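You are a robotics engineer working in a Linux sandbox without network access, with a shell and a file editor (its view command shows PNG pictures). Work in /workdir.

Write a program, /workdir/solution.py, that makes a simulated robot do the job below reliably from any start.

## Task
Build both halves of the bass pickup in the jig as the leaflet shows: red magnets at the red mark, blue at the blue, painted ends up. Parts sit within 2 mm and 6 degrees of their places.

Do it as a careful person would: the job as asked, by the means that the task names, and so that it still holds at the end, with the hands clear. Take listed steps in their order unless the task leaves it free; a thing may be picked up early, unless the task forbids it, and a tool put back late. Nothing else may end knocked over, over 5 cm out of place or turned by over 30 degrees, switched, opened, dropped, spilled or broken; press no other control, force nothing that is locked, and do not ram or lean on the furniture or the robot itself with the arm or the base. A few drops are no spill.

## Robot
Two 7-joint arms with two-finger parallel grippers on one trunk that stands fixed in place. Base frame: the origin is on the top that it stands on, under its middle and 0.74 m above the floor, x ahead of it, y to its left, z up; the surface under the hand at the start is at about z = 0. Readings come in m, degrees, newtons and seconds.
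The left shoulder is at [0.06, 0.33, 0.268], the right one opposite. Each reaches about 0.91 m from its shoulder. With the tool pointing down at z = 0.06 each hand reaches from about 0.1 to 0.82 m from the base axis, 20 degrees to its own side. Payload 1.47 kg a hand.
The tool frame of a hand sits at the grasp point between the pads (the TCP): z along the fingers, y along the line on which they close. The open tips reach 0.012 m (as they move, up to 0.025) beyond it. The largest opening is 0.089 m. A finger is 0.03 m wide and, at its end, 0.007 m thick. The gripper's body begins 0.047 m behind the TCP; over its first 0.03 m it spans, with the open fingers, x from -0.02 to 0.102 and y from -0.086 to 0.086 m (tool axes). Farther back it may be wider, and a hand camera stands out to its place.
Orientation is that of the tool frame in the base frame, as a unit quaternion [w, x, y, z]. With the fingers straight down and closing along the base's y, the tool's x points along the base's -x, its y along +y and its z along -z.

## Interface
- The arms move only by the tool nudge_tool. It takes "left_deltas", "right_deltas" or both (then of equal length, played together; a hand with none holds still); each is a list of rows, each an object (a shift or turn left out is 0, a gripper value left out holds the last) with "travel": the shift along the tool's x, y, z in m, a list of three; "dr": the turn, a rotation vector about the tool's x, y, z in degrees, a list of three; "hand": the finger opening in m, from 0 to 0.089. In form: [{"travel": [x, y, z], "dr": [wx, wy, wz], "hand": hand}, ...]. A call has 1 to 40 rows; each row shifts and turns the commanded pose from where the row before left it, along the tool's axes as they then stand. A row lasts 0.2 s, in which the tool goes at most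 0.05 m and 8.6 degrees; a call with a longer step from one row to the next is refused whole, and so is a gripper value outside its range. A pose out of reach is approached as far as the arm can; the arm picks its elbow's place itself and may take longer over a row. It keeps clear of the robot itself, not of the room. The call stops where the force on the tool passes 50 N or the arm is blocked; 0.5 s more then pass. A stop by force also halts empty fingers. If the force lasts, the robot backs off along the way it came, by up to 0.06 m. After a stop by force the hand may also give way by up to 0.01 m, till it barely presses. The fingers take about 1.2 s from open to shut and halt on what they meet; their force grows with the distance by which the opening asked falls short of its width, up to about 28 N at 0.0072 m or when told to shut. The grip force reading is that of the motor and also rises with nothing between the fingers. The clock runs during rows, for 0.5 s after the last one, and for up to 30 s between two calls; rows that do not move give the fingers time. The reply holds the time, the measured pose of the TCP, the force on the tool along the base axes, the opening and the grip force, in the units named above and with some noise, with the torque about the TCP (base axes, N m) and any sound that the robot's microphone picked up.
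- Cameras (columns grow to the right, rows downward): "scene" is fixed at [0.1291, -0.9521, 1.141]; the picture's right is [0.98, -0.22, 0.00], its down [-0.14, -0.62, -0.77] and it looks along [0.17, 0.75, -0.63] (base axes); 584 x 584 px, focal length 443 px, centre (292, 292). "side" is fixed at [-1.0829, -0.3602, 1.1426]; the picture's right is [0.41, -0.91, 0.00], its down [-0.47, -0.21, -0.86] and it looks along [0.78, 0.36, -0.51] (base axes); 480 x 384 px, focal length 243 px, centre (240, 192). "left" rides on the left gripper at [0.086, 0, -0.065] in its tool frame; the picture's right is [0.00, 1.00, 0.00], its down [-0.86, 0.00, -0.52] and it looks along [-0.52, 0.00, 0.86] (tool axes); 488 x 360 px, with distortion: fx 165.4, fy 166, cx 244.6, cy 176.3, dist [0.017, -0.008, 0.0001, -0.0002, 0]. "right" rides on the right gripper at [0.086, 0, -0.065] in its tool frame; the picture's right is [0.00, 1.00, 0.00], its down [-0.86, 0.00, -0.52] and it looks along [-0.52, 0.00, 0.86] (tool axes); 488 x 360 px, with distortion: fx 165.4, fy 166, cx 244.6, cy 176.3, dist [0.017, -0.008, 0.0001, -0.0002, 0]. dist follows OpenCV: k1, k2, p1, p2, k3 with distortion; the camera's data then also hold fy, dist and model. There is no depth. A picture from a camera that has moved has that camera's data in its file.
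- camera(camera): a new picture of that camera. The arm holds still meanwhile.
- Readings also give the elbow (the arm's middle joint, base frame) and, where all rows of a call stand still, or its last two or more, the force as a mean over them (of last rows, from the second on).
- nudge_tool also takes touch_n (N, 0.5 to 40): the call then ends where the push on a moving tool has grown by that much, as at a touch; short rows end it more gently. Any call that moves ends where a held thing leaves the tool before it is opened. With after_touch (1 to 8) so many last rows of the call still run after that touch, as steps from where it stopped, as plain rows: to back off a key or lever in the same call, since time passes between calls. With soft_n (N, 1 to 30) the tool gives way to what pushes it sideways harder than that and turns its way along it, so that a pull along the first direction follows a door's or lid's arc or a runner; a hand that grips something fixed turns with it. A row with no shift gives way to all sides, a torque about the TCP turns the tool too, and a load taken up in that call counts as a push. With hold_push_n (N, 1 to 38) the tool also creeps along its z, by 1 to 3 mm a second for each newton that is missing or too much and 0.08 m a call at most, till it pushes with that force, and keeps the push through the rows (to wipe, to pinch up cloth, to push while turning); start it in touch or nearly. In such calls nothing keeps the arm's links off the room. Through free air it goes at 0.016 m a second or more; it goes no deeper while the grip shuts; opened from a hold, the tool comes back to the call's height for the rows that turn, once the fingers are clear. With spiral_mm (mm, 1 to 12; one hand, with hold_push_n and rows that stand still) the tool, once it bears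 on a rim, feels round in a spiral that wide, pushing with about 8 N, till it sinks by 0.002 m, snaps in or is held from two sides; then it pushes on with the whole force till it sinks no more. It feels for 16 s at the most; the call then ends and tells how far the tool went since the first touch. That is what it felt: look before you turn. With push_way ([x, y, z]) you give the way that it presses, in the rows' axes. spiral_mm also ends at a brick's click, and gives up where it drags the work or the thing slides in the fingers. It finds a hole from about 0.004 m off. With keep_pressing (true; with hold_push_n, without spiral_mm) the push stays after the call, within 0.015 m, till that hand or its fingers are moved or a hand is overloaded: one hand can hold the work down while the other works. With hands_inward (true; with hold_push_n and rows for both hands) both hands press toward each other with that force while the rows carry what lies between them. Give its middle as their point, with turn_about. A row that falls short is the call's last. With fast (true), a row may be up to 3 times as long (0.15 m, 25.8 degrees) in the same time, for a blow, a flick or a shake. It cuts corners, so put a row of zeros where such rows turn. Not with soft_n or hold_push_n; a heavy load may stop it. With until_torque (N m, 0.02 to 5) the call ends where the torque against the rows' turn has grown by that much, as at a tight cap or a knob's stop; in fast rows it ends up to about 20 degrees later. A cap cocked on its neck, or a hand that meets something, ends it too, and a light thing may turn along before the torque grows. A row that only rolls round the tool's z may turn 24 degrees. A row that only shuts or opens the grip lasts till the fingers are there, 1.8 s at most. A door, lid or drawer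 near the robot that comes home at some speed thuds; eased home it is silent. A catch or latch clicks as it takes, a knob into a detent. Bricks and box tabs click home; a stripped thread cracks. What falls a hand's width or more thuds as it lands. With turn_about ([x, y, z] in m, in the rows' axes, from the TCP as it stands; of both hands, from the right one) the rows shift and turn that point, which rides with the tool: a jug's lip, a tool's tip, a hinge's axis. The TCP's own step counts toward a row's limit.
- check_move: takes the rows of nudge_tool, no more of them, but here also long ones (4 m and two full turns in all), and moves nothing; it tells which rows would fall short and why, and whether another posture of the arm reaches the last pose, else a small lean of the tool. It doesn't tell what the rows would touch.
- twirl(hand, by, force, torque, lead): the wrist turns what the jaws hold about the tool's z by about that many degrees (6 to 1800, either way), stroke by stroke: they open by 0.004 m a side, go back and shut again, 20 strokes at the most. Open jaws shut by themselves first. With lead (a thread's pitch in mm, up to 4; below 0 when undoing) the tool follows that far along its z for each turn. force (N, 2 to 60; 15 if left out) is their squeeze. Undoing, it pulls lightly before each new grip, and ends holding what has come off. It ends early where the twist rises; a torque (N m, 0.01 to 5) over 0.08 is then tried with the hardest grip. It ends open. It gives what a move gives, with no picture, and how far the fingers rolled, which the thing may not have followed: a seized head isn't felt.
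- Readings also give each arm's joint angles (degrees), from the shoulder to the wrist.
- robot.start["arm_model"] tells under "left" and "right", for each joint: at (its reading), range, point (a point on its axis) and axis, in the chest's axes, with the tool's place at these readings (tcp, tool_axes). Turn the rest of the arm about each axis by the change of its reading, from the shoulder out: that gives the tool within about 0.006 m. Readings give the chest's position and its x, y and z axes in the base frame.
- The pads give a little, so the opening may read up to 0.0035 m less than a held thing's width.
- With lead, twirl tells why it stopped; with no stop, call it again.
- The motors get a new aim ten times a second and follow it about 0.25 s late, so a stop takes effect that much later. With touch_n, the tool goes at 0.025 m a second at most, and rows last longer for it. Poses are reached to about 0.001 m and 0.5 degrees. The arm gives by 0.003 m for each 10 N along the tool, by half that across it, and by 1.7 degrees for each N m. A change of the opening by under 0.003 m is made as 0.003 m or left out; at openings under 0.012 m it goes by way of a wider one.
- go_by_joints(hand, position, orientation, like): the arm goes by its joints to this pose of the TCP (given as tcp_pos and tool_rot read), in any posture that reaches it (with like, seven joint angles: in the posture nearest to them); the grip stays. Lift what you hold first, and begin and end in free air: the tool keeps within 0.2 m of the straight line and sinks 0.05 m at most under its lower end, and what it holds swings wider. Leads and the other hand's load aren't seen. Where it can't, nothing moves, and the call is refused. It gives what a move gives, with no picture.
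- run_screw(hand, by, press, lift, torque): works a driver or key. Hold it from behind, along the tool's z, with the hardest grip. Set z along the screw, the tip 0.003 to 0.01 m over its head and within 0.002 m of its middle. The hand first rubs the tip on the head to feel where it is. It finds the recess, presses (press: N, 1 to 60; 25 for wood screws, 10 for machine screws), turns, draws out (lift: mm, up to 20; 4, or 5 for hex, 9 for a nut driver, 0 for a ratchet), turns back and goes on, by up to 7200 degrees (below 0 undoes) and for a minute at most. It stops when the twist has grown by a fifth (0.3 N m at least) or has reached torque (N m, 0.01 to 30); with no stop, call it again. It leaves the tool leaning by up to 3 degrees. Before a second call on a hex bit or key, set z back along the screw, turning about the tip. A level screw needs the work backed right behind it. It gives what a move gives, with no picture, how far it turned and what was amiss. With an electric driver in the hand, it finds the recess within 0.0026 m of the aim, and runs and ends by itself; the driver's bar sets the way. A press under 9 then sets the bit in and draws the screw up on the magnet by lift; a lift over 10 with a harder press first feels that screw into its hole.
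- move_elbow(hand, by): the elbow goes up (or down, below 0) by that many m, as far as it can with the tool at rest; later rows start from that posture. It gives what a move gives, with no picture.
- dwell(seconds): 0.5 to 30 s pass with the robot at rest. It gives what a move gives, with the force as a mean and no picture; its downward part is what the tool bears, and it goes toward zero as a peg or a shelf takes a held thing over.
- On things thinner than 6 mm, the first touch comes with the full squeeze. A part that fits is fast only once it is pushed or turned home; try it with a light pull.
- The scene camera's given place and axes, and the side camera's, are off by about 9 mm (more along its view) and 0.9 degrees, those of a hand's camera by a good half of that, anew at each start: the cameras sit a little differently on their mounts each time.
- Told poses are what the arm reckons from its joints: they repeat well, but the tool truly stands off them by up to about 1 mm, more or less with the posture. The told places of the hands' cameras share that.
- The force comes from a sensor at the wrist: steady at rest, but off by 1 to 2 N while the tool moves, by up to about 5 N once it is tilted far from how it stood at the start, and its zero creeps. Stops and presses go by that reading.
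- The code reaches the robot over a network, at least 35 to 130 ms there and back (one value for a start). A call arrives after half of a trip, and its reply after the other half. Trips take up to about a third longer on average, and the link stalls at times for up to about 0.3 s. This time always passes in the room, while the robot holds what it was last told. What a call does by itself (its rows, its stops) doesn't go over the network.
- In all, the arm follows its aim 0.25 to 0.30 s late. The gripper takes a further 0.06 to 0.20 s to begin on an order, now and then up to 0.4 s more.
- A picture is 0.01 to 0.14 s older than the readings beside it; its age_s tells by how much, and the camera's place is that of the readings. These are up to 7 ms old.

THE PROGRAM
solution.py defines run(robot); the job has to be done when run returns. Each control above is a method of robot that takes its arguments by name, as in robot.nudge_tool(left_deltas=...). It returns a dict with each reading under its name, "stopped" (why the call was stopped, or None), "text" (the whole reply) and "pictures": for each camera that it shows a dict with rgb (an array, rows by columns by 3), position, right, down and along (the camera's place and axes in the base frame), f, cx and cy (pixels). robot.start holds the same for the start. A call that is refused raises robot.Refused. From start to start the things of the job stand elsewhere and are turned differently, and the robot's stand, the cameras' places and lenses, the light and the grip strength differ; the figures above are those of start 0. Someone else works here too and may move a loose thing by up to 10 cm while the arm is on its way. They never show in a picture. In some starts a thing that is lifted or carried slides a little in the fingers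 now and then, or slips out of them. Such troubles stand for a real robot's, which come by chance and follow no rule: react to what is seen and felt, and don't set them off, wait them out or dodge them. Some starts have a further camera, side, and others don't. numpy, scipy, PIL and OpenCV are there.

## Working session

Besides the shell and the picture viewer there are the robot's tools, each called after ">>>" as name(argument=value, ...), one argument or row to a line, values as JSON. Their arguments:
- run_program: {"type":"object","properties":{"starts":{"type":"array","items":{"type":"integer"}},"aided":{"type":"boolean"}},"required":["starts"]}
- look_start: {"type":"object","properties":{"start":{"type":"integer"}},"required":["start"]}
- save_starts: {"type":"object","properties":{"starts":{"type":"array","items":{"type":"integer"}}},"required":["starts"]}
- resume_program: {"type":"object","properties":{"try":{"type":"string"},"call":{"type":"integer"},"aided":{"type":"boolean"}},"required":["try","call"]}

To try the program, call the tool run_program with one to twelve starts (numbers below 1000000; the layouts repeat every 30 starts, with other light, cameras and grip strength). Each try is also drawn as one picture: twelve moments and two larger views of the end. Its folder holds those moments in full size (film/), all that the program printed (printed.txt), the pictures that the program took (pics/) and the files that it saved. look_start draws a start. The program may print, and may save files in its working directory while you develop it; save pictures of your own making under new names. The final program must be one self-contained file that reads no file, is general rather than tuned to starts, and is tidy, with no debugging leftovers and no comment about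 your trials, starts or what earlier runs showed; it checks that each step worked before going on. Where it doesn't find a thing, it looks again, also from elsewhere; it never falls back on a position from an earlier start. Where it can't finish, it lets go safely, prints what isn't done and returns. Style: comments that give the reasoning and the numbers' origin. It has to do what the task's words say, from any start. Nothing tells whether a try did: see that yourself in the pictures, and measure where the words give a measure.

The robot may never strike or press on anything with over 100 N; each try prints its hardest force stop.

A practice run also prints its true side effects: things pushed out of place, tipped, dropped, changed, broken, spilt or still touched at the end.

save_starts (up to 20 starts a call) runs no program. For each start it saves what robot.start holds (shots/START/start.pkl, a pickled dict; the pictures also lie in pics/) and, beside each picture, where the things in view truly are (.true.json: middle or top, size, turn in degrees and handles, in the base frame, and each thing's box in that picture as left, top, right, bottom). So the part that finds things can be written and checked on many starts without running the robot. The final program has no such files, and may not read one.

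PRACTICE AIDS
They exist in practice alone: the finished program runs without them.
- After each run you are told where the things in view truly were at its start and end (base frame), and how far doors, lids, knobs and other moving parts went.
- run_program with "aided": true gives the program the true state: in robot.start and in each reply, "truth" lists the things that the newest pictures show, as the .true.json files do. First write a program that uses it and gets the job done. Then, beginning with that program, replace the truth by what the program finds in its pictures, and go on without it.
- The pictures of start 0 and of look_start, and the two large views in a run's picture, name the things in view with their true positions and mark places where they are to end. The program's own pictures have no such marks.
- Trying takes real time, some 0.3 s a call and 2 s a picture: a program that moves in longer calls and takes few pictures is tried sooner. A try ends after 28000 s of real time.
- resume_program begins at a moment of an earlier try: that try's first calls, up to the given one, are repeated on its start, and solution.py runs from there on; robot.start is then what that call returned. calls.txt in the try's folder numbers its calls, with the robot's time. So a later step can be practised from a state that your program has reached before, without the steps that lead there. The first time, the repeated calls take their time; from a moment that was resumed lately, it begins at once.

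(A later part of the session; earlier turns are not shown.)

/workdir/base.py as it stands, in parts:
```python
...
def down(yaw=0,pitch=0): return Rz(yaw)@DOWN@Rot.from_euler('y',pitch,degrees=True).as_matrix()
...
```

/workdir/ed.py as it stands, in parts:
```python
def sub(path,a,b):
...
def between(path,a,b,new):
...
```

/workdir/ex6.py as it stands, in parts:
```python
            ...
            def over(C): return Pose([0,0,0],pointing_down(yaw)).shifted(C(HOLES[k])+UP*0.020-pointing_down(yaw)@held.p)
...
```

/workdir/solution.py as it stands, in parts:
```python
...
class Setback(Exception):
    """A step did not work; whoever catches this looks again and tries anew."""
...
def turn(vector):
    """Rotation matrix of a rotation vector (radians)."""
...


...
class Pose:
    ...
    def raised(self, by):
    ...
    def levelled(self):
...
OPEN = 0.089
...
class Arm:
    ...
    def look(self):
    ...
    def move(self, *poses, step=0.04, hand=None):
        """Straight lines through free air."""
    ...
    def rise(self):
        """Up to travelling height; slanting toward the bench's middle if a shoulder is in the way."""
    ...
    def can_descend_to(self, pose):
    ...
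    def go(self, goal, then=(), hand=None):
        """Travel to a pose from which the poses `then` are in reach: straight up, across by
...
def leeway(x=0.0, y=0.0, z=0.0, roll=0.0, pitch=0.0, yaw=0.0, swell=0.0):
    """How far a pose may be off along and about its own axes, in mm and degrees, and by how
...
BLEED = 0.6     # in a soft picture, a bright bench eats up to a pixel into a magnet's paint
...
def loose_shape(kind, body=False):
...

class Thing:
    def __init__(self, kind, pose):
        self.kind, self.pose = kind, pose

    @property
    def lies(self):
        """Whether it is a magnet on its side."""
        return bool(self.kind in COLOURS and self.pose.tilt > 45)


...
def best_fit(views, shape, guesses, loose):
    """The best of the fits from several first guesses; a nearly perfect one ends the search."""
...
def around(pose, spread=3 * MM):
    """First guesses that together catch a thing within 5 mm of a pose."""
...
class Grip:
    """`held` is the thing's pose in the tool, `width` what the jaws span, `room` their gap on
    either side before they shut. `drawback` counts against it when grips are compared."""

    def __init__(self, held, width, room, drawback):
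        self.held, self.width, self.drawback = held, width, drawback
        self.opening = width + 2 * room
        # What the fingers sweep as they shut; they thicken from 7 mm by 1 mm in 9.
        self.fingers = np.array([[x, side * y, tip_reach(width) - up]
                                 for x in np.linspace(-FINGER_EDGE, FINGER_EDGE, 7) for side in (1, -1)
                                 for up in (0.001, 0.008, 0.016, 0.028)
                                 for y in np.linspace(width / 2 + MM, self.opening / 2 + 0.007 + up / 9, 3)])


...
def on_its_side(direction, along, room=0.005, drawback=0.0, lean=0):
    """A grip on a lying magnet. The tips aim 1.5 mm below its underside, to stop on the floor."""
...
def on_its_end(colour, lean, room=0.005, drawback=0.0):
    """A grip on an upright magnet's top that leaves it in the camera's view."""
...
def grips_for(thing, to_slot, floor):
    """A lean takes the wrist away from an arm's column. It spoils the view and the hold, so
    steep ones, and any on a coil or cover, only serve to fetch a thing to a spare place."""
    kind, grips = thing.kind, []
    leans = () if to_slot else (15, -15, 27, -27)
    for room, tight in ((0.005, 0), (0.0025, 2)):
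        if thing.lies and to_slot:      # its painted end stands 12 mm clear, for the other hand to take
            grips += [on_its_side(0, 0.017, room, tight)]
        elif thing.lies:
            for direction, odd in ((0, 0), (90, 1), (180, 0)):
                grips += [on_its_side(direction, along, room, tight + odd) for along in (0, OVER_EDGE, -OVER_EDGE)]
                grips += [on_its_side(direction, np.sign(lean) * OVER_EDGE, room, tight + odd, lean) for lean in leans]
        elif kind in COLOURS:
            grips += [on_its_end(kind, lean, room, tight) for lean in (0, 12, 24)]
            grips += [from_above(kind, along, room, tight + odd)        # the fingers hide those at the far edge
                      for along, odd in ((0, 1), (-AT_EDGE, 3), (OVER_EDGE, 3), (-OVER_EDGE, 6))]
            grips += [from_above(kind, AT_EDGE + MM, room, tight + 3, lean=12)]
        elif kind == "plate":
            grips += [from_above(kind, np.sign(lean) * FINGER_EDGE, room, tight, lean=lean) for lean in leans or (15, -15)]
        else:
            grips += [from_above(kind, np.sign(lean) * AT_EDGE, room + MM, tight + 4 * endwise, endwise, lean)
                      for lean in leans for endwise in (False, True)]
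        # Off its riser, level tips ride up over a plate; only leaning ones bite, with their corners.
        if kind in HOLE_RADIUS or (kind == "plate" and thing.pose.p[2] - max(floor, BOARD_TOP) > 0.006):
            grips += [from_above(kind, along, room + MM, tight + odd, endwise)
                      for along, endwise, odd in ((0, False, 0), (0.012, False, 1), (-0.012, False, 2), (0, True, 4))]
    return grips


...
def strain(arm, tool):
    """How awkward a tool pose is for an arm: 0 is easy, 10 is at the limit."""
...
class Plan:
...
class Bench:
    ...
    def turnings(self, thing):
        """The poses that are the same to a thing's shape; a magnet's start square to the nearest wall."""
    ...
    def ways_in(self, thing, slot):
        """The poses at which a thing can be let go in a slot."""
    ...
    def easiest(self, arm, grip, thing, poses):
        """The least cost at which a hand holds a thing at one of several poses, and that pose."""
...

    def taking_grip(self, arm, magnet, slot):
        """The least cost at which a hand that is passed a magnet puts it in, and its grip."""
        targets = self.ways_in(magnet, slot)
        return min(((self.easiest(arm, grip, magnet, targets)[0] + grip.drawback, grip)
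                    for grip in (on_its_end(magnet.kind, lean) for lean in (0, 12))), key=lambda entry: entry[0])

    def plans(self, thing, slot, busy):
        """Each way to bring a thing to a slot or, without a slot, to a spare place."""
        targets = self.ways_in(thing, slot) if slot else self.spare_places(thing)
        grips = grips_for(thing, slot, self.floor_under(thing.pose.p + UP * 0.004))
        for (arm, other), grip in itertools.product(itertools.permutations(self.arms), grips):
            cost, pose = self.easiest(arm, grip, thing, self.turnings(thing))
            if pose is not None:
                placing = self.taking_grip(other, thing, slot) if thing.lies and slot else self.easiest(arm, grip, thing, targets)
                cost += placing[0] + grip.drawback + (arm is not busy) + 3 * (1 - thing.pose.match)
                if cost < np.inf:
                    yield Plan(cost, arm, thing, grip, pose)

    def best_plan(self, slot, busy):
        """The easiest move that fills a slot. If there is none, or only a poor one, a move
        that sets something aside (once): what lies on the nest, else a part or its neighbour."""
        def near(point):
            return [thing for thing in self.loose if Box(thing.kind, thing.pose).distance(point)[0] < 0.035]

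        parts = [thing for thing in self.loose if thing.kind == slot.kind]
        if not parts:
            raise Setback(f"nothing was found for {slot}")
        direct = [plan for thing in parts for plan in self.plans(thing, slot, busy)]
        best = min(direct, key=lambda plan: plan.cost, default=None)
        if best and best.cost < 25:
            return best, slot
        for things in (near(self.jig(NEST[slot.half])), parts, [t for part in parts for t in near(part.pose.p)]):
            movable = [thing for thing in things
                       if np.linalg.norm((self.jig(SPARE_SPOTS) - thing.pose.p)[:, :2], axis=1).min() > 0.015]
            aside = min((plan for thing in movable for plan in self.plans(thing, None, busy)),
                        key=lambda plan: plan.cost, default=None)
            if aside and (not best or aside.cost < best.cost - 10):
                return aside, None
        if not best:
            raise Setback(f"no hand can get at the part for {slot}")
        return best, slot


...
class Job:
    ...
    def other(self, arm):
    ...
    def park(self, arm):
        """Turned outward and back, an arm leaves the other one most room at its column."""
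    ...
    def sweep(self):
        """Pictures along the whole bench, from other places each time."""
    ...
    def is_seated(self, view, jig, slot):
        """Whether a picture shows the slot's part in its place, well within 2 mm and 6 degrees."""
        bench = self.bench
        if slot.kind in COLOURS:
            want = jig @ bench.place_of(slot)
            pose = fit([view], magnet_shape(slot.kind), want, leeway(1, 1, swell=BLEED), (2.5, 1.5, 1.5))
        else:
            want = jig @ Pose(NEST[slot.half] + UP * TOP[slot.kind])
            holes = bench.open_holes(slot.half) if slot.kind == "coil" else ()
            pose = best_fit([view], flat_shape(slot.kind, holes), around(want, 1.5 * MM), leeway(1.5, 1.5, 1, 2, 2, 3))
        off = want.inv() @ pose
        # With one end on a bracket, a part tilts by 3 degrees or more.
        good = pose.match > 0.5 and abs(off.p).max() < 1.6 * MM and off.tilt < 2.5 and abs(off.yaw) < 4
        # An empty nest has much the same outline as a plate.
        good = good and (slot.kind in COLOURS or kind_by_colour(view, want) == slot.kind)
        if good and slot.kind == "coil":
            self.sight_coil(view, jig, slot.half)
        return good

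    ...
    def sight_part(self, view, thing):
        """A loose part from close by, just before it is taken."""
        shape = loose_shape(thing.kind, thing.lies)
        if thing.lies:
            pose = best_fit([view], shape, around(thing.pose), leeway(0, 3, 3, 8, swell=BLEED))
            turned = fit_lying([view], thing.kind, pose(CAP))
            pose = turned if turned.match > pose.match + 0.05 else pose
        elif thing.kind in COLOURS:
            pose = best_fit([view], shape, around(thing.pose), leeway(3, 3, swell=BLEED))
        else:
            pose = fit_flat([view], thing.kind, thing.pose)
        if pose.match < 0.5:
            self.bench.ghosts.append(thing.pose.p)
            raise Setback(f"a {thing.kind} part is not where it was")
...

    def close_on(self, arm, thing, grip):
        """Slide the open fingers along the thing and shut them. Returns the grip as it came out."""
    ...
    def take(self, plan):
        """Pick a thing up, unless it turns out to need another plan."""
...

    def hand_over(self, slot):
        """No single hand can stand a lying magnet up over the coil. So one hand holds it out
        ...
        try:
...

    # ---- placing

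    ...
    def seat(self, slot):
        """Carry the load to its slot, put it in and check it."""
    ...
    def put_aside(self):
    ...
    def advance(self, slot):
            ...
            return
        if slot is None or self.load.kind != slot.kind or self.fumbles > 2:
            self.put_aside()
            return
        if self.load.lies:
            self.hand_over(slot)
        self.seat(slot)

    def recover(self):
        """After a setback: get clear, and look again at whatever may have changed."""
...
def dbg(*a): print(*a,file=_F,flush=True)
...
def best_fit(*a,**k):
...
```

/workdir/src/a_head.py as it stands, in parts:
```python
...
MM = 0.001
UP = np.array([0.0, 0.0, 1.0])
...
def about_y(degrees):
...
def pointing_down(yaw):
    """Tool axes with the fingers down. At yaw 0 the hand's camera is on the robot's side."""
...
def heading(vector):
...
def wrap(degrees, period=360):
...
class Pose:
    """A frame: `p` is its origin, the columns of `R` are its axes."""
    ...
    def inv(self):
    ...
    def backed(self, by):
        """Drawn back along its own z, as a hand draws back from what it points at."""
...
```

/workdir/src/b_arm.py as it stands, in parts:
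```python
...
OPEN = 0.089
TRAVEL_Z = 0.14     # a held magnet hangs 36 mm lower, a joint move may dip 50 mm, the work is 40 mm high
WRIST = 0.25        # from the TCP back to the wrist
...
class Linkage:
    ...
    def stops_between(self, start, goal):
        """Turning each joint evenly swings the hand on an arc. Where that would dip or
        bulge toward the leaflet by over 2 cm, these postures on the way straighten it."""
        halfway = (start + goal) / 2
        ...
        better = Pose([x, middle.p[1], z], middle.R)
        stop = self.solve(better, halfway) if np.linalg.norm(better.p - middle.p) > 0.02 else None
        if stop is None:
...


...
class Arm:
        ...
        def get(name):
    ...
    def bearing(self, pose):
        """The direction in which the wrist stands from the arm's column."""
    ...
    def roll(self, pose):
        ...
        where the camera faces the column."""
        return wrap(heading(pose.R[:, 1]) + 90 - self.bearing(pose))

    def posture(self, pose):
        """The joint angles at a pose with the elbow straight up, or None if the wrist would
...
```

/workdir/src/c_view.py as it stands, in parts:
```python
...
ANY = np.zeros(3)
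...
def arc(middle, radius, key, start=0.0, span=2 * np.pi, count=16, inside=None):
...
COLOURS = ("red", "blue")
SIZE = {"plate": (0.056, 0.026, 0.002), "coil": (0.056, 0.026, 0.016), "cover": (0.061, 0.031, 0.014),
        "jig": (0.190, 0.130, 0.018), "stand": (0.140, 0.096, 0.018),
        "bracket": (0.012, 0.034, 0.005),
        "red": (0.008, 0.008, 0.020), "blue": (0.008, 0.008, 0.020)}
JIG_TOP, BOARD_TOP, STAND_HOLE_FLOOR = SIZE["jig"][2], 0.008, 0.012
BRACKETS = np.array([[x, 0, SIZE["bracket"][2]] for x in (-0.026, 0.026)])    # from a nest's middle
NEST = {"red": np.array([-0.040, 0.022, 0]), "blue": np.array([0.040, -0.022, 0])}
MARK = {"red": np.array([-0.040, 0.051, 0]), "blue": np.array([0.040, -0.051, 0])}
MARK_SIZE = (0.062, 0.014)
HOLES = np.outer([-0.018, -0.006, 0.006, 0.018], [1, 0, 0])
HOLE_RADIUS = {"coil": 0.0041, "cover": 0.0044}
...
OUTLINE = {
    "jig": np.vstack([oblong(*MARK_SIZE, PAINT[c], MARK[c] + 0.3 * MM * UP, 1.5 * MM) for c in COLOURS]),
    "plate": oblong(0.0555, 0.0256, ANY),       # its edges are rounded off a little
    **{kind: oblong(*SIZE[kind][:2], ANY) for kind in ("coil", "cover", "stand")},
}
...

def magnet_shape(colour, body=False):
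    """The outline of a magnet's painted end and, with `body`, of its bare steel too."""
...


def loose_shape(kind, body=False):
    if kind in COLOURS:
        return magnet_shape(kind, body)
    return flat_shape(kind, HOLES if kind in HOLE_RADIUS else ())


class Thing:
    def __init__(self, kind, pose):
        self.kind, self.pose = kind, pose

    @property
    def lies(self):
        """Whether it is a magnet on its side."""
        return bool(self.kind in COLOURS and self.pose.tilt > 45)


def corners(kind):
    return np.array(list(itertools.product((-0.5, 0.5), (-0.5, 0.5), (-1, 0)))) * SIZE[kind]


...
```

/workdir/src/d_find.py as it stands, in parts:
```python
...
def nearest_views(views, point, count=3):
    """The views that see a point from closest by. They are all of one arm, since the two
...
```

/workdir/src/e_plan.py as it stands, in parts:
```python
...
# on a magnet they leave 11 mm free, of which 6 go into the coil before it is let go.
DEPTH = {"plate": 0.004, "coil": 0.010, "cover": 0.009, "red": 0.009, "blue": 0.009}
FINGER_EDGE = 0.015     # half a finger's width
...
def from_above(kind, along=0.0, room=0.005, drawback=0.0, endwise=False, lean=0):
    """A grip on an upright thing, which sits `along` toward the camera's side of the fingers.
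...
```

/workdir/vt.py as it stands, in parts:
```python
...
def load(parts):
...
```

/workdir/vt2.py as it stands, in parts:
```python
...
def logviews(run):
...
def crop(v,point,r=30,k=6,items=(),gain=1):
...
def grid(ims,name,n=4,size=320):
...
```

```bash
cd /workdir && cp -r src src_bak_0300 && cat ed.py mk.sh && cat > e1.py <<'E'
from ed import *
sub('b_arm','''TRAVEL_Z = 0.14     # a held magnet hangs 36 mm lower, a joint move may dip 50 mm, the work is 40 mm high''',
'''TRAVEL_Z = 0.11     # a held magnet hangs 36 mm lower, a swing dips by up to 15 mm, the work is 40 mm high''')
sub('b_arm','toward the leaflet by over 2 cm,','toward the leaflet by over 15 mm,')
sub('b_arm','np.linalg.norm(better.p - middle.p) > 0.02','np.linalg.norm(better.p - middle.p) > 0.015')
sub('b_arm','''        return wrap(heading(pose.R[:, 1]) + 90 - self.bearing(pose))''',
'''        return wrap(heading(pose.R[:, 1] - np.cross(UP, pose.R[:, 0])) + 90 - self.bearing(pose))''')
sub('c_view','''        "bracket": (0.012, 0.034, 0.005),
        "red": (0.008, 0.008, 0.020), "blue": (0.008, 0.008, 0.020)}
''','''        "bracket": (0.012, 0.034, 0.005),
        "red": (0.008, 0.008, 0.020), "blue": (0.008, 0.008, 0.020),
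        "coil on edge": (0.056, 0.016, 0.026), "cover on edge": (0.061, 0.014, 0.031),
        "upturned cover": (0.061, 0.031, 0.014)}
# How a part may come to rest after a fall. Plates and coils are the same either way up.
TUMBLED = {"coil on edge": "coil", "cover on edge": "cover", "upturned cover": "cover"}
COVER_DEPTH = 0.0125
''')
sub('c_view','''for kind in ("coil", "cover", "stand")},''','''for kind in ("coil", "cover", "stand", *TUMBLED)},''')
sub('c_view','''def magnet_shape(colour, body=False):''','''def upturned_shape(eye):
    """The outline of a cover's rim, and of as much of its holes as shows through it."""
    holes = np.vstack([arc(hole - UP * COVER_DEPTH, HOLE_RADIUS["cover"], ANY) for hole in HOLES])
    at_rim = holes[:, :3] + (eye - holes[:, :3]) * COVER_DEPTH / (eye[2] + COVER_DEPTH)
    shows = (abs(at_rim) < np.divide(SIZE["cover"], 2) - 2 * MM).all(1)
    return np.vstack([OUTLINE["cover"], holes[shows]])


def magnet_shape(colour, body=False):''')
sub('c_view','''        return magnet_shape(kind, body)
''','''        return magnet_shape(kind, body)
    if kind == "upturned cover":
        return upturned_shape
''')
sub('c_view','''        self.kind, self.pose = kind, pose

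''','''        self.kind, self.pose, self.part = kind, pose, TUMBLED.get(kind, kind)

''')
sub('c_view','''        return bool(self.kind in COLOURS and self.pose.tilt > 45)
''','''        return bool(self.kind in COLOURS and self.pose.tilt > 45)

    @property
    def upright(self):
        return not self.lies and self.kind not in TUMBLED
''')
sub('e_plan','''DEPTH = {"plate": 0.004, "coil": 0.010, "cover": 0.009, "red": 0.009, "blue": 0.009}''',
'''DEPTH = {"plate": 0.004, "coil": 0.010, **dict.fromkeys(["cover", *COLOURS, *TUMBLED], 0.009)}''')
E
python3 e1.py && cat > t21.py <<'E'
from vt import *
G=load(['a_head','b_arm','c_view','d_find','e_plan']); globals().update(G)
st=pickle.load(open('shots/0/start.pkl','rb'))
class RR: start=st
arms=[Arm(RR,'left'),Arm(RR,'right')]
for giver,taker in (arms,arms[::-1]):
  for kind,tilt,z in(('cover on edge',50,.14),('upturned cover',90,.16)):
    g=from_above(kind,endwise=True)
    G_=Pose([.28,0,z],pointing_down(-90*giver.outward)@about_y(-tilt))
    E=G_@g.held
    mid=E([0,0,-SIZE[kind][2]/2])
    up=G_.R[:,2] if tilt==90 else -G_.R[:,0]
    for sx in(1,-1):
        x=np.array([sx,0,0.]); T=Pose(mid+up*.007,np.c_[x,np.cross(up,x),up])
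        hold=T@from_above('cover').held.inv()
        print(giver.side,kind,sx,'G',giver.posture(G_).round(),'T',[None if j is None else j.round().tolist() for j in (taker.posture(hold),taker.posture(hold.backed(.1)))],hold.p.round(3),hold.R[:,0].round(1))
E
python3 t21.py
```

```text
def sub(path,a,b):
    path='src/'+path+'.py'
    s=open(path).read(); assert s.count(a)==1,(path,a,s.count(a)); open(path,'w').write(s.replace(a,b))
def between(path,a,b,new):
    path='src/'+path+'.py'
    s=open(path).read(); i=s.index(a); j=s.index(b,i) if b else len(s); open(path,'w').write(s[:i]+new+s[j:])
#!/bin/bash
# mk.sh [dev]
cd /workdir; cat src/{a_head,b_arm,c_view,d_find,e_plan,f_job}.py > solution.py
[ "$1" = dev ] && cat src/dev3.py >> solution.py
python3 -m py_compile solution.py && wc -l solution.py
left cover on edge 1 G [ 47. -16.   0. 159.  97.  32.  51.] T [[46.0, -23.0, 0.0, 163.0, 74.0, 28.0, 162.0], None] [ 0.28  -0.036  0.14 ] [-1.  0.  0.]
left cover on edge -1 G [ 47. -16.   0. 159.  97.  32.  51.] T [[46.0, -23.0, 0.0, 163.0, 74.0, 28.0, -18.0], [27.0, -46.0, 0.0, 166.0, 48.0, 51.0, -1.0]] [ 0.28  -0.036  0.14 ] [1. 0. 0.]
left upturned cover 1 G [ 22.   5.   0. 163. 112.  86.  11.] T [[11.0, 4.0, 0.0, 166.0, 101.0, 88.0, 100.0], [-16.0, 4.0, 0.0, 165.0, 74.0, 93.0, 100.0]] [ 0.28  -0.042  0.16 ] [-1.  0.  0.]
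left upturned cover -1 G [ 22.   5.   0. 163. 112.  86.  11.] T [[11.0, 4.0, 0.0, 166.0, 101.0, 88.0, -80.0], [-16.0, 4.0, 0.0, 165.0, 74.0, 93.0, -80.0]] [ 0.28  -0.042  0.16 ] [1. 0. 0.]
right cover on edge 1 G [ 47. -16.   0. 159.  97.  32.  51.] T [[46.0, -23.0, 0.0, 163.0, 74.0, 28.0, 162.0], None] [0.28  0.036 0.14 ] [-1.  0.  0.]
right cover on edge -1 G [ 47. -16.   0. 159.  97.  32.  51.] T [[46.0, -23.0, 0.0, 163.0, 74.0, 28.0, -18.0], [27.0, -46.0, 0.0, 166.0, 48.0, 51.0, -1.0]] [0.28  0.036 0.14 ] [1. 0. 0.]
right upturned cover 1 G [ 22.   5.   0. 163. 112.  86.  11.] T [[11.0, 4.0, 0.0, 166.0, 101.0, 88.0, 100.0], [-16.0, 4.0, 0.0, 165.0, 75.0, 93.0, 100.0]] [0.28  0.042 0.16 ] [-1.  0.  0.]
right upturned cover -1 G [ 22.   5.   0. 163. 112.  86.  11.] T [[11.0, 4.0, 0.0, 166.0, 101.0, 88.0, -80.0], [-16.0, 4.0, 0.0, 165.0, 75.0, 93.0, -80.0]] [0.28  0.042 0.16 ] [1. 0. 0.]
```

```bash
cd /workdir && cat > e2.py <<'E'
from ed import *
between('f_job','    def hand_over(self, slot):','    # ---- placing','''    def offer(self):
        """Hold the load out so that the side that is to be its top faces the other arm: aslant
        for a quarter turn, level for half a turn. Returns it as that arm is to take it."""
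        arm, load = self.busy, self.load
        if load.lies:
            arm.go(Pose([0.28, 0, 0.10], pointing_down(90 * arm.outward) @ about_y(50)))
            return Thing(load.kind, arm.pose @ self.grip.held)
        # The other hand spreads wider round these, so the camera has to hang away from it.
        upturned = load.kind == "upturned cover"
        arm.go(Pose([0.30, 0, 0.18], pointing_down(-90 * arm.outward) @ about_y(-90 if upturned else -50)))
        middle = arm.pose(self.grip.held(-UP * SIZE[load.kind][2] / 2))
        along, up = -arm.outward * arm.pose.R[:, 1], arm.pose.R[:, 2] if upturned else -arm.pose.R[:, 0]
        return Thing(load.part, Pose(middle + up * SIZE[load.part][2] / 2, np.c_[along, np.cross(up, along), up]))

    def sight_offer(self, views, thing):
        """The part in the other hand. A cover that lay on its edge may show its open side."""
        kinds = (thing.part, "upturned cover") if thing.part == "cover" else (thing.kind,)
        loose = leeway(2, 2, 2, swell=BLEED) if thing.kind in COLOURS else leeway(2, 3, 3, 6)
        thing = max((Thing(kind, best_fit(views, loose_shape(kind), around(thing.pose), loose)) for kind in kinds),
                    key=lambda thing: thing.pose.match)
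        if thing.pose.match < 0.5:
            raise Setback(f"the {thing.part} part is not where the other hand should hold it")
        return thing

    def hand_over(self, slot):
        """No single hand can stand a part up that lies on its side or upside down. So one
        hand holds it out, and the other takes it as if it stood."""
        giver, taker, given = self.busy, self.other(self.busy), self.grip
        thing = self.offer()
        _, grip = self.bench.taking_grip(taker, thing, slot)
        hold = thing.pose @ grip.held.inv()
        taker.go(hold.backed(0.10), then=[hold], hand=grip.opening)
        try:
            views = []
            for aside, back in ((0.04, 0.04), (-0.04, 0.04), (0, 0.014)):       # from either side, for the depth
                taker.move(thing.pose @ grip.held.inv() @ Pose([0, aside, -back]), step=0.02)
                views.append(taker.look())
                if len(views) > 1:
                    thing = self.sight_offer(views, thing)
            grip = self.close_on(taker, thing, grip)
        except Setback:
            taker.move(taker.aim.backed(0.10), step=0.02)
            raise
        self.busy, self.grip, self.load = taker, grip, Thing(thing.kind, thing.pose.levelled())
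        giver.grip(given.opening)
        giver.move(giver.aim.backed(0.08), step=0.02)
        self.park(giver)

''')
sub('f_job','''        if slot is None or self.load.kind != slot.kind or self.fumbles > 2:
            self.put_aside()
            return
        if self.load.lies:
            self.hand_over(slot)
        self.seat(slot)
''','''        wanted = slot is not None and self.load.part == slot.kind and self.fumbles < 3
        if wanted and self.grip.to_pass:
            self.hand_over(slot)
        if wanted and self.load.upright:
            self.seat(slot)
        else:
            self.put_aside()
''')
sub('e_plan','''    either side before they shut. `drawback` counts against it when grips are compared."""

    def __init__(self, held, width, room, drawback):
        self.held, self.width, self.drawback = held, width, drawback
''','''    either side before they shut. `drawback` counts against it when grips are compared.
    A grip `to_pass` leaves the other hand room to take the thing over."""

    def __init__(self, held, width, room, drawback):
        self.held, self.width, self.drawback, self.to_pass = held, width, drawback, False
''')
sub('e_plan','''    leans = () if to_slot else (15, -15, 27, -27)
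    for room, tight in ((0.005, 0), (0.0025, 2)):
        if thing.lies and to_slot:      # its painted end stands 12 mm clear, for the other hand to take
            grips += [on_its_side(0, 0.017, room, tight)]
        elif thing.lies:''','''    leans = () if to_slot else (15, -15, 27, -27)
    for room, tight in ((0.005, 0), (0.0025, 2)):
        if to_slot and not thing.upright:       # a magnet's painted end stands 12 mm clear of the fingers
            grips += [on_its_side(0, 0.017, room, tight) if thing.lies else from_above(kind, 0, room + MM, tight, True)]
            grips[-1].to_pass = True
            continue
        if thing.lies:''')
sub('e_plan','''        if kind in HOLE_RADIUS or (kind == "plate"''','''        if thing.part in HOLE_RADIUS or (kind == "plate"''')
between('e_plan','    def taking_grip(self','    def plans(self','''    def taking_grip(self, arm, thing, slot):
        """The least cost at which a hand that is passed a part puts it in, and its grip."""
        thing, kind = copy.copy(thing), thing.part
        grips = [on_its_end(kind, lean) for lean in (0, 12)] if kind in COLOURS else [from_above(kind, room=0.006)]
        targets = self.ways_in(thing, slot)
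        return min(((self.easiest(arm, grip, thing, targets)[0] + grip.drawback, grip) for grip in grips),
                   key=lambda entry: entry[0])

'''.replace("        thing, kind = copy.copy(thing), thing.part\n","        kind = thing.part\n"))
sub('e_plan','''self.taking_grip(other, thing, slot) if thing.lies and slot else''','''self.taking_grip(other, thing, slot) if grip.to_pass else''')
sub('e_plan','''        parts = [thing for thing in self.loose if thing.kind == slot.kind]''','''        parts = [thing for thing in self.loose if thing.part == slot.kind]''')
# stricter matches for the large outlines
sub('c_view','''class Thing:''','''def convinces(kind, pose):
    """Whether a close-up fit shows the part. Stray edges make up 0.6 of a large outline at the most."""
    return pose.match > (0.5 if kind in COLOURS else 0.65)


class Thing:''')
sub('f_job','good = pose.match > 0.5 and abs','good = convinces(slot.kind, pose) and abs')
sub('f_job','''        if pose.match < 0.5:
            self.bench.ghosts''','''        if not convinces(thing.kind, pose):
            self.bench.ghosts''')
E
python3 e2.py && cat > src/dev4.py <<'E'

# ---- experiment: tumble the coils and covers, then survey
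def tumble(job,modes):
    B=job.bench; rng=np.random.default_rng(int(abs(job.arms[0].mount[0])*1e6))
    for kind,mode in modes:
      try:
        th=[t for t in B.loose if t.kind==kind and not hasattr(t,'done')]
        P=[]
        for t in th:
            g=from_above(kind,0,.006,0,True)
            for arm in job.arms:
                c,pose=B.easiest(arm,g,t,B.turnings(t))
                if pose is not None: P.append(Plan(c,arm,t,g,pose))
        if not P: dbg('no endwise grip',kind); continue
        plan=min(P,key=lambda p:p.cost); at=plan.pose.p.copy(); job.take(plan)
        if not job.load: continue
        dbg('TUMBLE',kind,mode)
        if mode=='half':
            job.load=Thing('upturned cover',job.load.pose); job.hand_over([s for s in B.slots if s.kind=='cover'][0])
            dbg('now',job.load.kind); arm=job.busy
            poses=[Pose([at[0],at[1],.07],pointing_down(y)) for y in rng.permutation(np.arange(0,360,20))]
            arm.go([p for p in poses if strain(arm,p)<3][0])
        else:
            arm=job.busy; tilt,z={'soft':(72,.058),'drop':(90,.11),'fall':(25,.11)}[mode]
            poses=[Pose([at[0],at[1],z],pointing_down(y)@about_y(tilt)) for y in rng.permutation(np.arange(0,360,15))]
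            poses=[p for p in poses if strain(arm,p.raised(.05))<4 and p.backed(.25).p[0]<.33 and abs(p.backed(.25).p[1])<.45 and arm.can_descend_to(p)]
            arm.go(poses[0] if poses else arm.aim)
        arm.grip(OPEN); job.load=None; arm.rise()
      except Setback as e:
        dbg('tumble setback',e); job.recover()
_build=Job.build
def _b(self):
    self.recover()
    tumble(self,MODES)
    if SURVEY_ONLY:
        for _ in range(2): self.sweep()
    else: _build(self)
Job.build=_b
MODES=[('cover','half'),('cover','soft'),('coil','soft'),('coil','drop')]
SURVEY_ONLY=True
E
./mk.sh dev && cat src/dev4.py >> solution.py
```

```text
1775 solution.py
```

>>> run_program(
  starts=[12,19,10],
  aided=true,
)

```text
start 12: the program ran to its end; ended at 313 s after 289 calls; force stops 0; side effects: none; picture: runs/031_start12/film.png
truly, at the start (base frame, m): pickup jig middle [0.205, -0.088, 0.012], turned 145.0 degrees; brass base plate middle [0.209, 0.18, 0.017], turned -87.0 degrees; wound coil middle [0.241, 0.275, 0.008], turned -2.0 degrees; pickup cover middle [0.334, 0.272, 0.007], turned 141.0 degrees; north pole magnet middle [0.233, -0.255, 0.022], turned -85.0 degrees; north pole magnet middle [0.291, -0.314, 0.022], turned -85.0 degrees; north pole magnet middle [0.331, -0.305, 0.004], turned 134.0 degrees; brass base plate middle [0.209, 0.09, 0.017], turned -92.0 degrees; wound coil middle [0.273, 0.09, 0.016], turned -85.0 degrees; pickup cover middle [0.337, 0.09, 0.015], turned -96.0 degrees; south pole magnet middle [0.296, -0.207, 0.004], turned -156.0 degrees; south pole magnet middle [0.288, -0.282, 0.022], turned -85.0 degrees; south pole magnet middle [0.199, -0.357, 0.004], turned -84.0 degrees; south pole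 magnet middle [0.242, -0.351, 0.022], turned -85.0 degrees; pickup leaflet middle [0.498, -0.051, 0.133], turned -85.0 degrees; coil board middle [0.275, 0.135, 0.008], turned -90.0 degrees
truly, at the end (base frame, m): 
Not done: a plate at the red mark; a plate at the blue mark; a coil at the red mark; a coil at the blue mark; a red magnet at the red mark; a red magnet at the red mark; a red magnet at the red mark; a red magnet at the red mark; a blue magnet at the blue mark; a blue magnet at the blue mark; a blue magnet at the blue mark; a blue magnet at the blue mark; a cover at the red mark; a cover at the blue mark

start 19: the program ran to its end; ended at 382 s after 333 calls; force stops 0; side effects: none; picture: runs/031_start19/film.png
truly, at the start (base frame, m): pickup jig middle [0.274, -0.042, 0.012], turned 93.0 degrees; brass base plate middle [0.259, 0.23, 0.017], turned -87.0 degrees; wound coil middle [0.316, 0.286, 0.014], turned 82.0 degrees; pickup cover middle [0.393, 0.27, 0.014], turned 7.0 degrees; north pole magnet middle [0.284, -0.202, 0.022], turned -90.0 degrees; north pole magnet middle [0.284, -0.234, 0.022], turned -90.0 degrees; north pole magnet middle [0.336, -0.266, 0.022], turned -90.0 degrees; north pole magnet middle [0.336, -0.298, 0.022], turned -90.0 degrees; brass base plate middle [0.259, 0.14, 0.017], turned -92.0 degrees; wound coil middle [0.33, 0.108, 0.016], turned -119.0 degrees; pickup cover middle [0.387, 0.14, 0.015], turned -96.0 degrees; south pole magnet middle [0.363, -0.235, 0.01], turned 16.0 degrees; south pole magnet middle [0.336, -0.234, 0.022], turned -90.0 degrees; south pole magnet middle [0.284, -0.266, 0.022], turned -90.0 degrees; south pole magnet middle [0.284, -0.298, 0.022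], turned -90.0 degrees; pickup leaflet middle [0.539, 0.01, 0.133], turned -88.0 degrees
truly, at the end (base frame, m): pickup jig middle [0.274, -0.042, 0.012], turned 93.0 degrees; brass base plate middle [0.259, 0.23, 0.017], turned -87.0 degrees; wound coil middle [0.316, 0.286, 0.014], turned 82.0 degrees; pickup cover middle [0.401, 0.29, 0.021], turned 128.0 degrees; north pole magnet middle [0.284, -0.202, 0.022], turned -90.0 degrees; north pole magnet middle [0.284, -0.234, 0.022], turned -90.0 degrees; north pole magnet middle [0.336, -0.266, 0.022], turned -90.0 degrees; north pole magnet middle [0.336, -0.298, 0.022], turned -90.0 degrees; brass base plate middle [0.259, 0.14, 0.017], turned -92.0 degrees; wound coil middle [0.33, 0.108, 0.016], turned -119.0 degrees; pickup cover middle [0.387, 0.14, 0.015], turned -139.0 degrees; south pole magnet middle [0.363, -0.235, 0.01], turned 16.0 degrees; south pole magnet middle [0.336, -0.234, 0.022], turned -90.0 degrees; south pole magnet middle [0.284, -0.266, 0.022], turned -90.0 degrees; south pole magnet middle [0.284, -0.298, 0.022], turned -90.0 degrees
Not done: a plate at the red mark; a plate at the blue mark; a coil at the red mark; a coil at the blue mark; a red magnet at the red mark; a red magnet at the red mark; a red magnet at the red mark; a red magnet at the red mark; a blue magnet at the blue mark; a blue magnet at the blue mark; a blue magnet at the blue mark; a blue magnet at the blue mark; a cover at the red mark; a cover at the blue mark

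start 10: the program ran to its end; ended at 326 s after 282 calls; force stops 0; side effects: none; picture: runs/031_start10/film.png
truly, at the start (base frame, m): pickup jig middle [0.316, -0.032, 0.012], turned 118.0 degrees; brass base plate middle [0.259, 0.23, 0.017], turned -87.0 degrees; wound coil middle [0.256, 0.325, 0.008], turned -16.0 degrees; pickup cover middle [0.334, 0.298, 0.012], turned 129.0 degrees; north pole magnet middle [0.284, -0.202, 0.022], turned -90.0 degrees; north pole magnet middle [0.284, -0.234, 0.022], turned -90.0 degrees; north pole magnet middle [0.336, -0.266, 0.022], turned -90.0 degrees; north pole magnet middle [0.336, -0.298, 0.022], turned -90.0 degrees; brass base plate middle [0.259, 0.14, 0.017], turned -92.0 degrees; wound coil middle [0.323, 0.14, 0.016], turned -85.0 degrees; pickup cover middle [0.387, 0.14, 0.015], turned -96.0 degrees; south pole magnet middle [0.336, -0.202, 0.022], turned -90.0 degrees; south pole magnet middle [0.336, -0.234, 0.022], turned -90.0 degrees; south pole magnet middle [0.284, -0.266, 0.022], turned -90.0 degrees; south pole magnet middle [0.26, -0.327, 0.01], turned 17.0 degrees; pickup leaflet middle [0.545, -0.086, 0.133], turned -92.0 degrees
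truly, at the end (base frame, m): pickup jig middle [0.316, -0.032, 0.012], turned 118.0 degrees; brass base plate middle [0.259, 0.23, 0.017], turned -87.0 degrees; wound coil middle [0.249, -0.089, 0.023], turned 56.0 degrees; pickup cover middle [0.314, 0.313, 0.016], turned -116.0 degrees; north pole magnet middle [0.284, -0.202, 0.022], turned -90.0 degrees; north pole magnet middle [0.284, -0.234, 0.022], turned -90.0 degrees; brass base plate middle [0.259, 0.14, 0.017], turned -92.0 degrees; wound coil middle [0.323, 0.153, 0.021], turned 0.0 degrees; pickup cover middle [0.385, 0.131, 0.015], turned 165.0 degrees; south pole magnet middle [0.336, -0.202, 0.022], turned -90.0 degrees; south pole magnet middle [0.284, -0.266, 0.022], turned -90.0 degrees; south pole magnet middle [0.26, -0.327, 0.01], turned 17.0 degrees
truly, parts that move: brown shipping carton back wall turns from 90 (shut) to 0 (open) degrees: 178 at the start, 178 to 178 on the way, 178 at the end; brown shipping carton left wall turns from 90 (shut) to 0 (open) degrees: 2 at the start, 2 to 2 on the way, 2 at the end; brown shipping carton back bottom flap turns from 90 (shut) to 0 (open) degrees: 0 at the start, 0 to 0 on the way, 0 at the end; brown shipping carton left bottom flap turns from 90 (shut) to 0 (open) degrees: 0 at the start, 0 to 0 on the way, 0 at the end
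Not done: a plate at the red mark; a plate at the blue mark; a coil at the red mark; a coil at the blue mark; a red magnet at the red mark; a red magnet at the red mark; a red magnet at the red mark; a red magnet at the red mark; a blue magnet at the blue mark; a blue magnet at the blue mark; a blue magnet at the blue mark; a blue magnet at the blue mark; a cover at the red mark; a cover at the blue mark
```

```bash
cd /workdir && for s in 12 19 10; do echo == $s; grep -v "sweep\|  loose [rbp]\|calibrate\|POSTURE" runs/031_start$s/dbg.txt | cut -c1-140 | grep -v "done take\|held\|grip p"; done; python3 - <<'E'
from vt2 import *
for s in (12,19,10):
    V=logviews('031_start%d'%s); T={}
    for v in V[-16:]:
        for t in v.truth:
            if 'wound' in t['name'] or 'pickup cover' in t['name']: T[tuple(np.round(t['centre'],3).tolist())]=(t['name'],t['yaw'],t['tilt'])
    print(s,T)
E
```

```text
== 12
  cal right [2.2, -5.9, 2.6] [-0.19  0.02 -0.04] [205.0, -87.6, 18.0] yaw 145.1 tilt 0.0 m 1.00 s 1.00
  cal left [1.2, 0.9, -4.8] [-0.17  0.21  0.12] [205.2, -87.8, 18.0] yaw 145.3 tilt 0.0 m 1.00 s 1.00
  done audit
  loose coil [272.9, 90.2, 23.3] yaw 95.1 tilt 0.0 m 0.96 s 1.00
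  loose coil [240.8, 275.3, 16.2] yaw 178.0 tilt 0.0 m 0.95 s 1.00
  loose cover [336.7, 90.4, 21.4] yaw 84.1 tilt 0.0 m 1.00 s 1.00
  loose cover [333.8, 272.1, 14.0] yaw 140.6 tilt 0.0 m 0.97 s 1.00
  done recover
  look #14 take t 90
    part [334.5, 272.1, 13.6] yaw 140.6 tilt 0.0 m 1.00 s 1.00 TRUE d [0.5, 0.1, -0.4] yaw 141.0 tilt 0
    feel False short [-0.1, 0.2, 0.1] p [334.6, 271.9, 25.2] f [-0.4, 0.0, -0.1] w 72.7
TUMBLE cover half
  look #15 hand_over t 108
  look #16 hand_over t 110
  look #17 hand_over t 112
    feel False short [0.5, -0.4, 0.2] p [299.9, -37.6, 177.2] f [-0.2, 0.4, 0.2] w 42.8
  done hand_over
now upturned cover
  look #18 take t 140
    part [336.6, 90.4, 22.5] yaw -96.2 tilt 0.0 m 0.97 s 1.00 
    feel False short [0.2, -0.1, -0.5] p [336.4, 90.4, 34.7] f [0.3, 0.1, 0.0] w 72.7
TUMBLE cover soft
  look #19 take t 182
    part [272.2, 89.9, 23.4] yaw 95.2 tilt 0.0 m 0.98 s 1.00 
    feel False short [-0.6, 0.1, 0.3] p [271.7, 89.8, 34.8] f [-0.1, 0.2, 0.3] w 68.0
TUMBLE coil soft
  look #20 take t 219
    part [240.6, 274.9, 15.4] yaw 178.0 tilt 0.0 m 0.98 s 1.00 
    feel False short [0.1, -0.3, 0.1] p [240.3, 275.0, 27.0] f [-0.1, 0.1, 0.0] w 68.0
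TUMBLE coil drop
    REFUSED go_by_joints it found no way there; nothing moved
    OOR the right arm finds no way to [0.122 0.247 0.109] [240.8, 275.3, 110.0] yaw 105.0 tilt 90.0 [70.0, 34.0, -0.0, 92.0, 32.0, 66.0, -52
tumble setback the right arm finds no way to [0.122 0.247 0.109]
  look #21 recover t 233
  look #22 recover t 236
  done recover
  look #39 put_aside t 298
    jig [205.4, -87.3, 17.5] yaw 145.1 tilt 0.1 m 1.00 s 1.00
    feel False short [-0.3, 0.0, -0.3] p [148.3, -91.1, 41.9] f [0.1, -0.1, 0.1] w 88.7
  done put_aside
END real 602
== 19
  cal right [6.9, -2.5, 6.8] [-0.13 -0.16 -0.23] [273.2, -42.2, 18.0] yaw 92.9 tilt 0.0 m 1.00 s 1.00
  cal left [-5.7, 0.3, 8.9] [-1.03  0.07  0.17] [273.5, -41.9, 18.0] yaw 92.6 tilt 0.0 m 1.00 s 1.00
  done audit
  loose coil [315.5, 286.6, 21.3] yaw 81.7 tilt 11.9 m 0.99 s 1.00
  loose coil [329.5, 107.0, 23.7] yaw 61.0 tilt 0.0 m 0.98 s 1.00
  loose cover [393.3, 270.8, 20.8] yaw 7.0 tilt 16.4 m 1.00 s 0.98
  loose cover [386.5, 138.6, 22.0] yaw 83.9 tilt 0.0 m 1.00 s 0.99
  done recover
  look #14 take t 110
    part [385.7, 140.1, 22.5] yaw -96.0 tilt 0.0 m 1.00 s 1.00 TRUE d [-1.3, 0.1, 0.5] yaw -96.0 tilt 0
    feel False short [0.2, 0.6, -0.3] p [385.6, 140.7, 34.5] f [-0.3, 0.1, 0.2] w 72.7
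TUMBLE cover half
  look #15 hand_over t 132
  look #16 hand_over t 134
  look #17 hand_over t 135
    feel False short [0.1, -0.1, 0.3] p [301.5, 41.3, 179.7] f [0.8, 0.5, 0.1] w 42.8
  done hand_over
now upturned cover
  look #18 take t 159
    part [393.7, 271.6, 21.0] yaw 6.9 tilt 16.0 m 0.99 s 1.00 TRUE d [0.1, -0.3, 0.3] yaw 7.0 tilt 16
    feel False short [0.1, 0.5, 0.3] p [394.0, 274.5, 32.1] f [0.2, 0.2, 0.2] w 72.7
TUMBLE cover soft
  look #19 take t 199
    part [328.1, 108.1, 23.7] yaw 61.3 tilt 0.0 m 1.00 s 1.00 TRUE d [-1.9, 0.1, -0.3] yaw -119.0 tilt 0
    feel True short [0.1, -0.3, -6.3] p [328.3, 108.3, 41.7] f [-0.3, 0.1, 0.8] w 68.4
  !! close_on the fingers met something on their way to a coil part
  !! take the fingers met something on their way to a coil part
tumble setback the fingers met something on their way to a coil part
  done audit
  loose coil [315.5, 286.5, 21.4] yaw 82.1 tilt 12.4 m 0.99 s 0.88
  loose coil [329.1, 107.0, 24.5] yaw 61.0 tilt 0.0 m 0.99 s 1.00
  loose cover [387.3, 138.4, 8.4] yaw 40.7 tilt 0.0 m 0.82 s 1.00
  done recover
  look #28 take t 266
    part [329.1, 107.9, 24.1] yaw -118.7 tilt 0.0 m 0.98 s 1.00 TRUE d [-0.9, -0.1, 0.1] yaw -119.0 tilt 0
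    feel True short [-0.5, 0.8, -5.5] p [329.9, 108.4, 41.3] f [-0.2, 0.4, 2.3] w 67.9
  !! close_on the fingers met something on their way to a coil part
  !! take the fingers met something on their way to a coil part
tumble setback the fingers met something on their way to a coil part
  done audit
  loose coil [329.5, 107.2, 23.8] yaw 61.2 tilt 0.0 m 0.97 s 1.00
  loose coil [315.3, 286.7, 21.4] yaw 81.7 tilt 12.5 m 0.96 s 1.00
  loose cover [386.7, 138.6, 9.0] yaw 41.3 tilt 0.0 m 0.82 s 1.00
  done recover
END real 697
== 10
  cal right [1.8, -0.4, -3.6] [-0.42 -0.12 -0.09] [316.2, -32.0, 18.0] yaw 117.9 tilt 0.0 m 1.00 s 1.00
  cal left [-0.8, 0.7, 3.3] [-0.9  -0.06 -0.  ] [316.1, -32.0, 18.0] yaw 118.0 tilt 0.0 m 0.99 s 0.98
  done audit
  loose coil [322.8, 140.3, 23.4] yaw 94.6 tilt 0.0 m 0.97 s 1.00
  loose coil [256.3, 325.6, 16.5] yaw 163.5 tilt 0.0 m 0.96 s 1.00
  loose cover [333.6, 299.8, 18.5] yaw 129.0 tilt 7.5 m 1.00 s 1.00
  loose cover [386.8, 140.2, 21.2] yaw 84.1 tilt 0.0 m 0.99 s 0.97
  done recover
  look #14 take t 92
    part [334.0, 299.4, 18.0] yaw 129.1 tilt 8.9 m 1.00 s 1.00 TRUE d [-0.0, 0.3, -0.9] yaw 129.0 tilt 8
    feel False short [0.2, -0.3, -0.4] p [334.0, 301.7, 29.9] f [0.0, -0.2, 0.3] w 72.8
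TUMBLE cover half
  look #15 hand_over t 112
  look #16 hand_over t 114
  look #17 hand_over t 116
    feel False short [-0.7, 0.6, -0.4] p [297.7, -37.5, 176.4] f [0.5, -1.4, 0.7] w 43.5
  done hand_over
now upturned cover
  look #18 take t 164
    part [387.2, 139.5, 21.8] yaw -96.1 tilt 0.0 m 1.00 s 1.00 TRUE d [0.2, -0.5, -0.2] yaw -96.0 tilt 0
    feel False short [-0.5, -0.2, -0.3] p [387.7, 139.2, 33.8] f [-0.5, 0.2, 0.4] w 73.1
TUMBLE cover soft
  look #19 take t 203
    part [322.6, 140.1, 23.9] yaw 94.8 tilt 0.0 m 0.98 s 1.00 TRUE d [-0.4, 0.1, -0.1] yaw -85.0 tilt 0
    feel False short [-0.2, -0.3, -0.1] p [322.4, 140.4, 35.7] f [0.5, -0.9, 0.2] w 68.0
TUMBLE coil soft
  look #20 take t 228
    part [256.3, 324.8, 15.6] yaw 163.2 tilt 0.0 m 0.94 s 1.00 TRUE d [0.3, -0.2, -0.4] yaw -16.0 tilt 0
    feel False short [-0.3, -0.7, 0.2] p [255.6, 324.7, 27.1] f [0.4, -0.8, 0.1] w 68.0
TUMBLE coil drop
    REFUSED go_by_joints it found no way there; nothing moved
    OOR the right arm finds no way to [0.131 0.314 0.109] [256.3, 325.6, 110.0] yaw 105.0 tilt 90.0 [70.0, 46.0, -1.0, 72.0, 32.0, 72.0, -40
tumble setback the right arm finds no way to [0.131 0.314 0.109]
  look #21 recover t 243
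  look #22 recover t 246
  done recover
  look #39 put_aside t 309
    jig [315.8, -32.2, 18.1] yaw 117.8 tilt 0.2 m 0.92 s 1.00
    feel False short [-0.3, -0.5, -0.2] p [263.4, -9.3, 41.7] f [0.5, -0.9, 0.0] w 88.7
  done put_aside
END real 602
12 {}
19 {(0.316, 0.286, 0.014): ('wound coil', 82.0, 12), (0.401, 0.29, 0.021): ('pickup cover', 128.0, 83), (0.33, 0.108, 0.016): ('wound coil', -119.0, 0), (0.387, 0.14, 0.015): ('pickup cover', -139.0, 180)}
10 {(0.249, -0.089, 0.023): ('wound coil', 56.0, 100), (0.314, 0.313, 0.016): ('pickup cover', -116.0, 90), (0.323, 0.153, 0.021): ('wound coil', 0.0, 90), (0.385, 0.131, 0.015): ('pickup cover', 165.0, 180)}
```

```bash
cd /workdir && cat > t20.py <<'E'
from vt2 import *
ims=[]
for run,pts in (('031_start10',[(0.249,-0.089,0.03),(0.314,0.313,0.025),(0.323,0.153,0.03),(0.385,0.131,0.02)]),('031_start19',[(0.401,0.29,0.03),(.387,.14,.02)])):
    V=[v for v in logviews(run) if v.tag=='sweep']
    for p in pts:
        vs=nearest_views(V[-16:-8],np.array(p),8)
        vs=sorted(V[-16:-8],key=lambda v:np.linalg.norm(v.told.p-p))[:3]+sorted(V[-8:],key=lambda v:np.linalg.norm(v.told.p-p))[:1]
        ims+=[crop(v,p,r=36,k=6) for v in vs]
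grid(ims,'flip',n=4,size=220)
V=[v for v in logviews('031_start12') if v.tag=='sweep']
ims=[cv2.resize(v.rgb[...,::-1].astype(np.uint8),None,fx=1.35,fy=1.35) for v in sorted(V[-16:-8],key=lambda v:-v.told.p[1])[1:5]]
cv2.imwrite('v/s12.png',np.vstack([np.hstack(ims[:2]),np.hstack(ims[2:])]))
E
python3 t20.py
```

```text
(no output)
```

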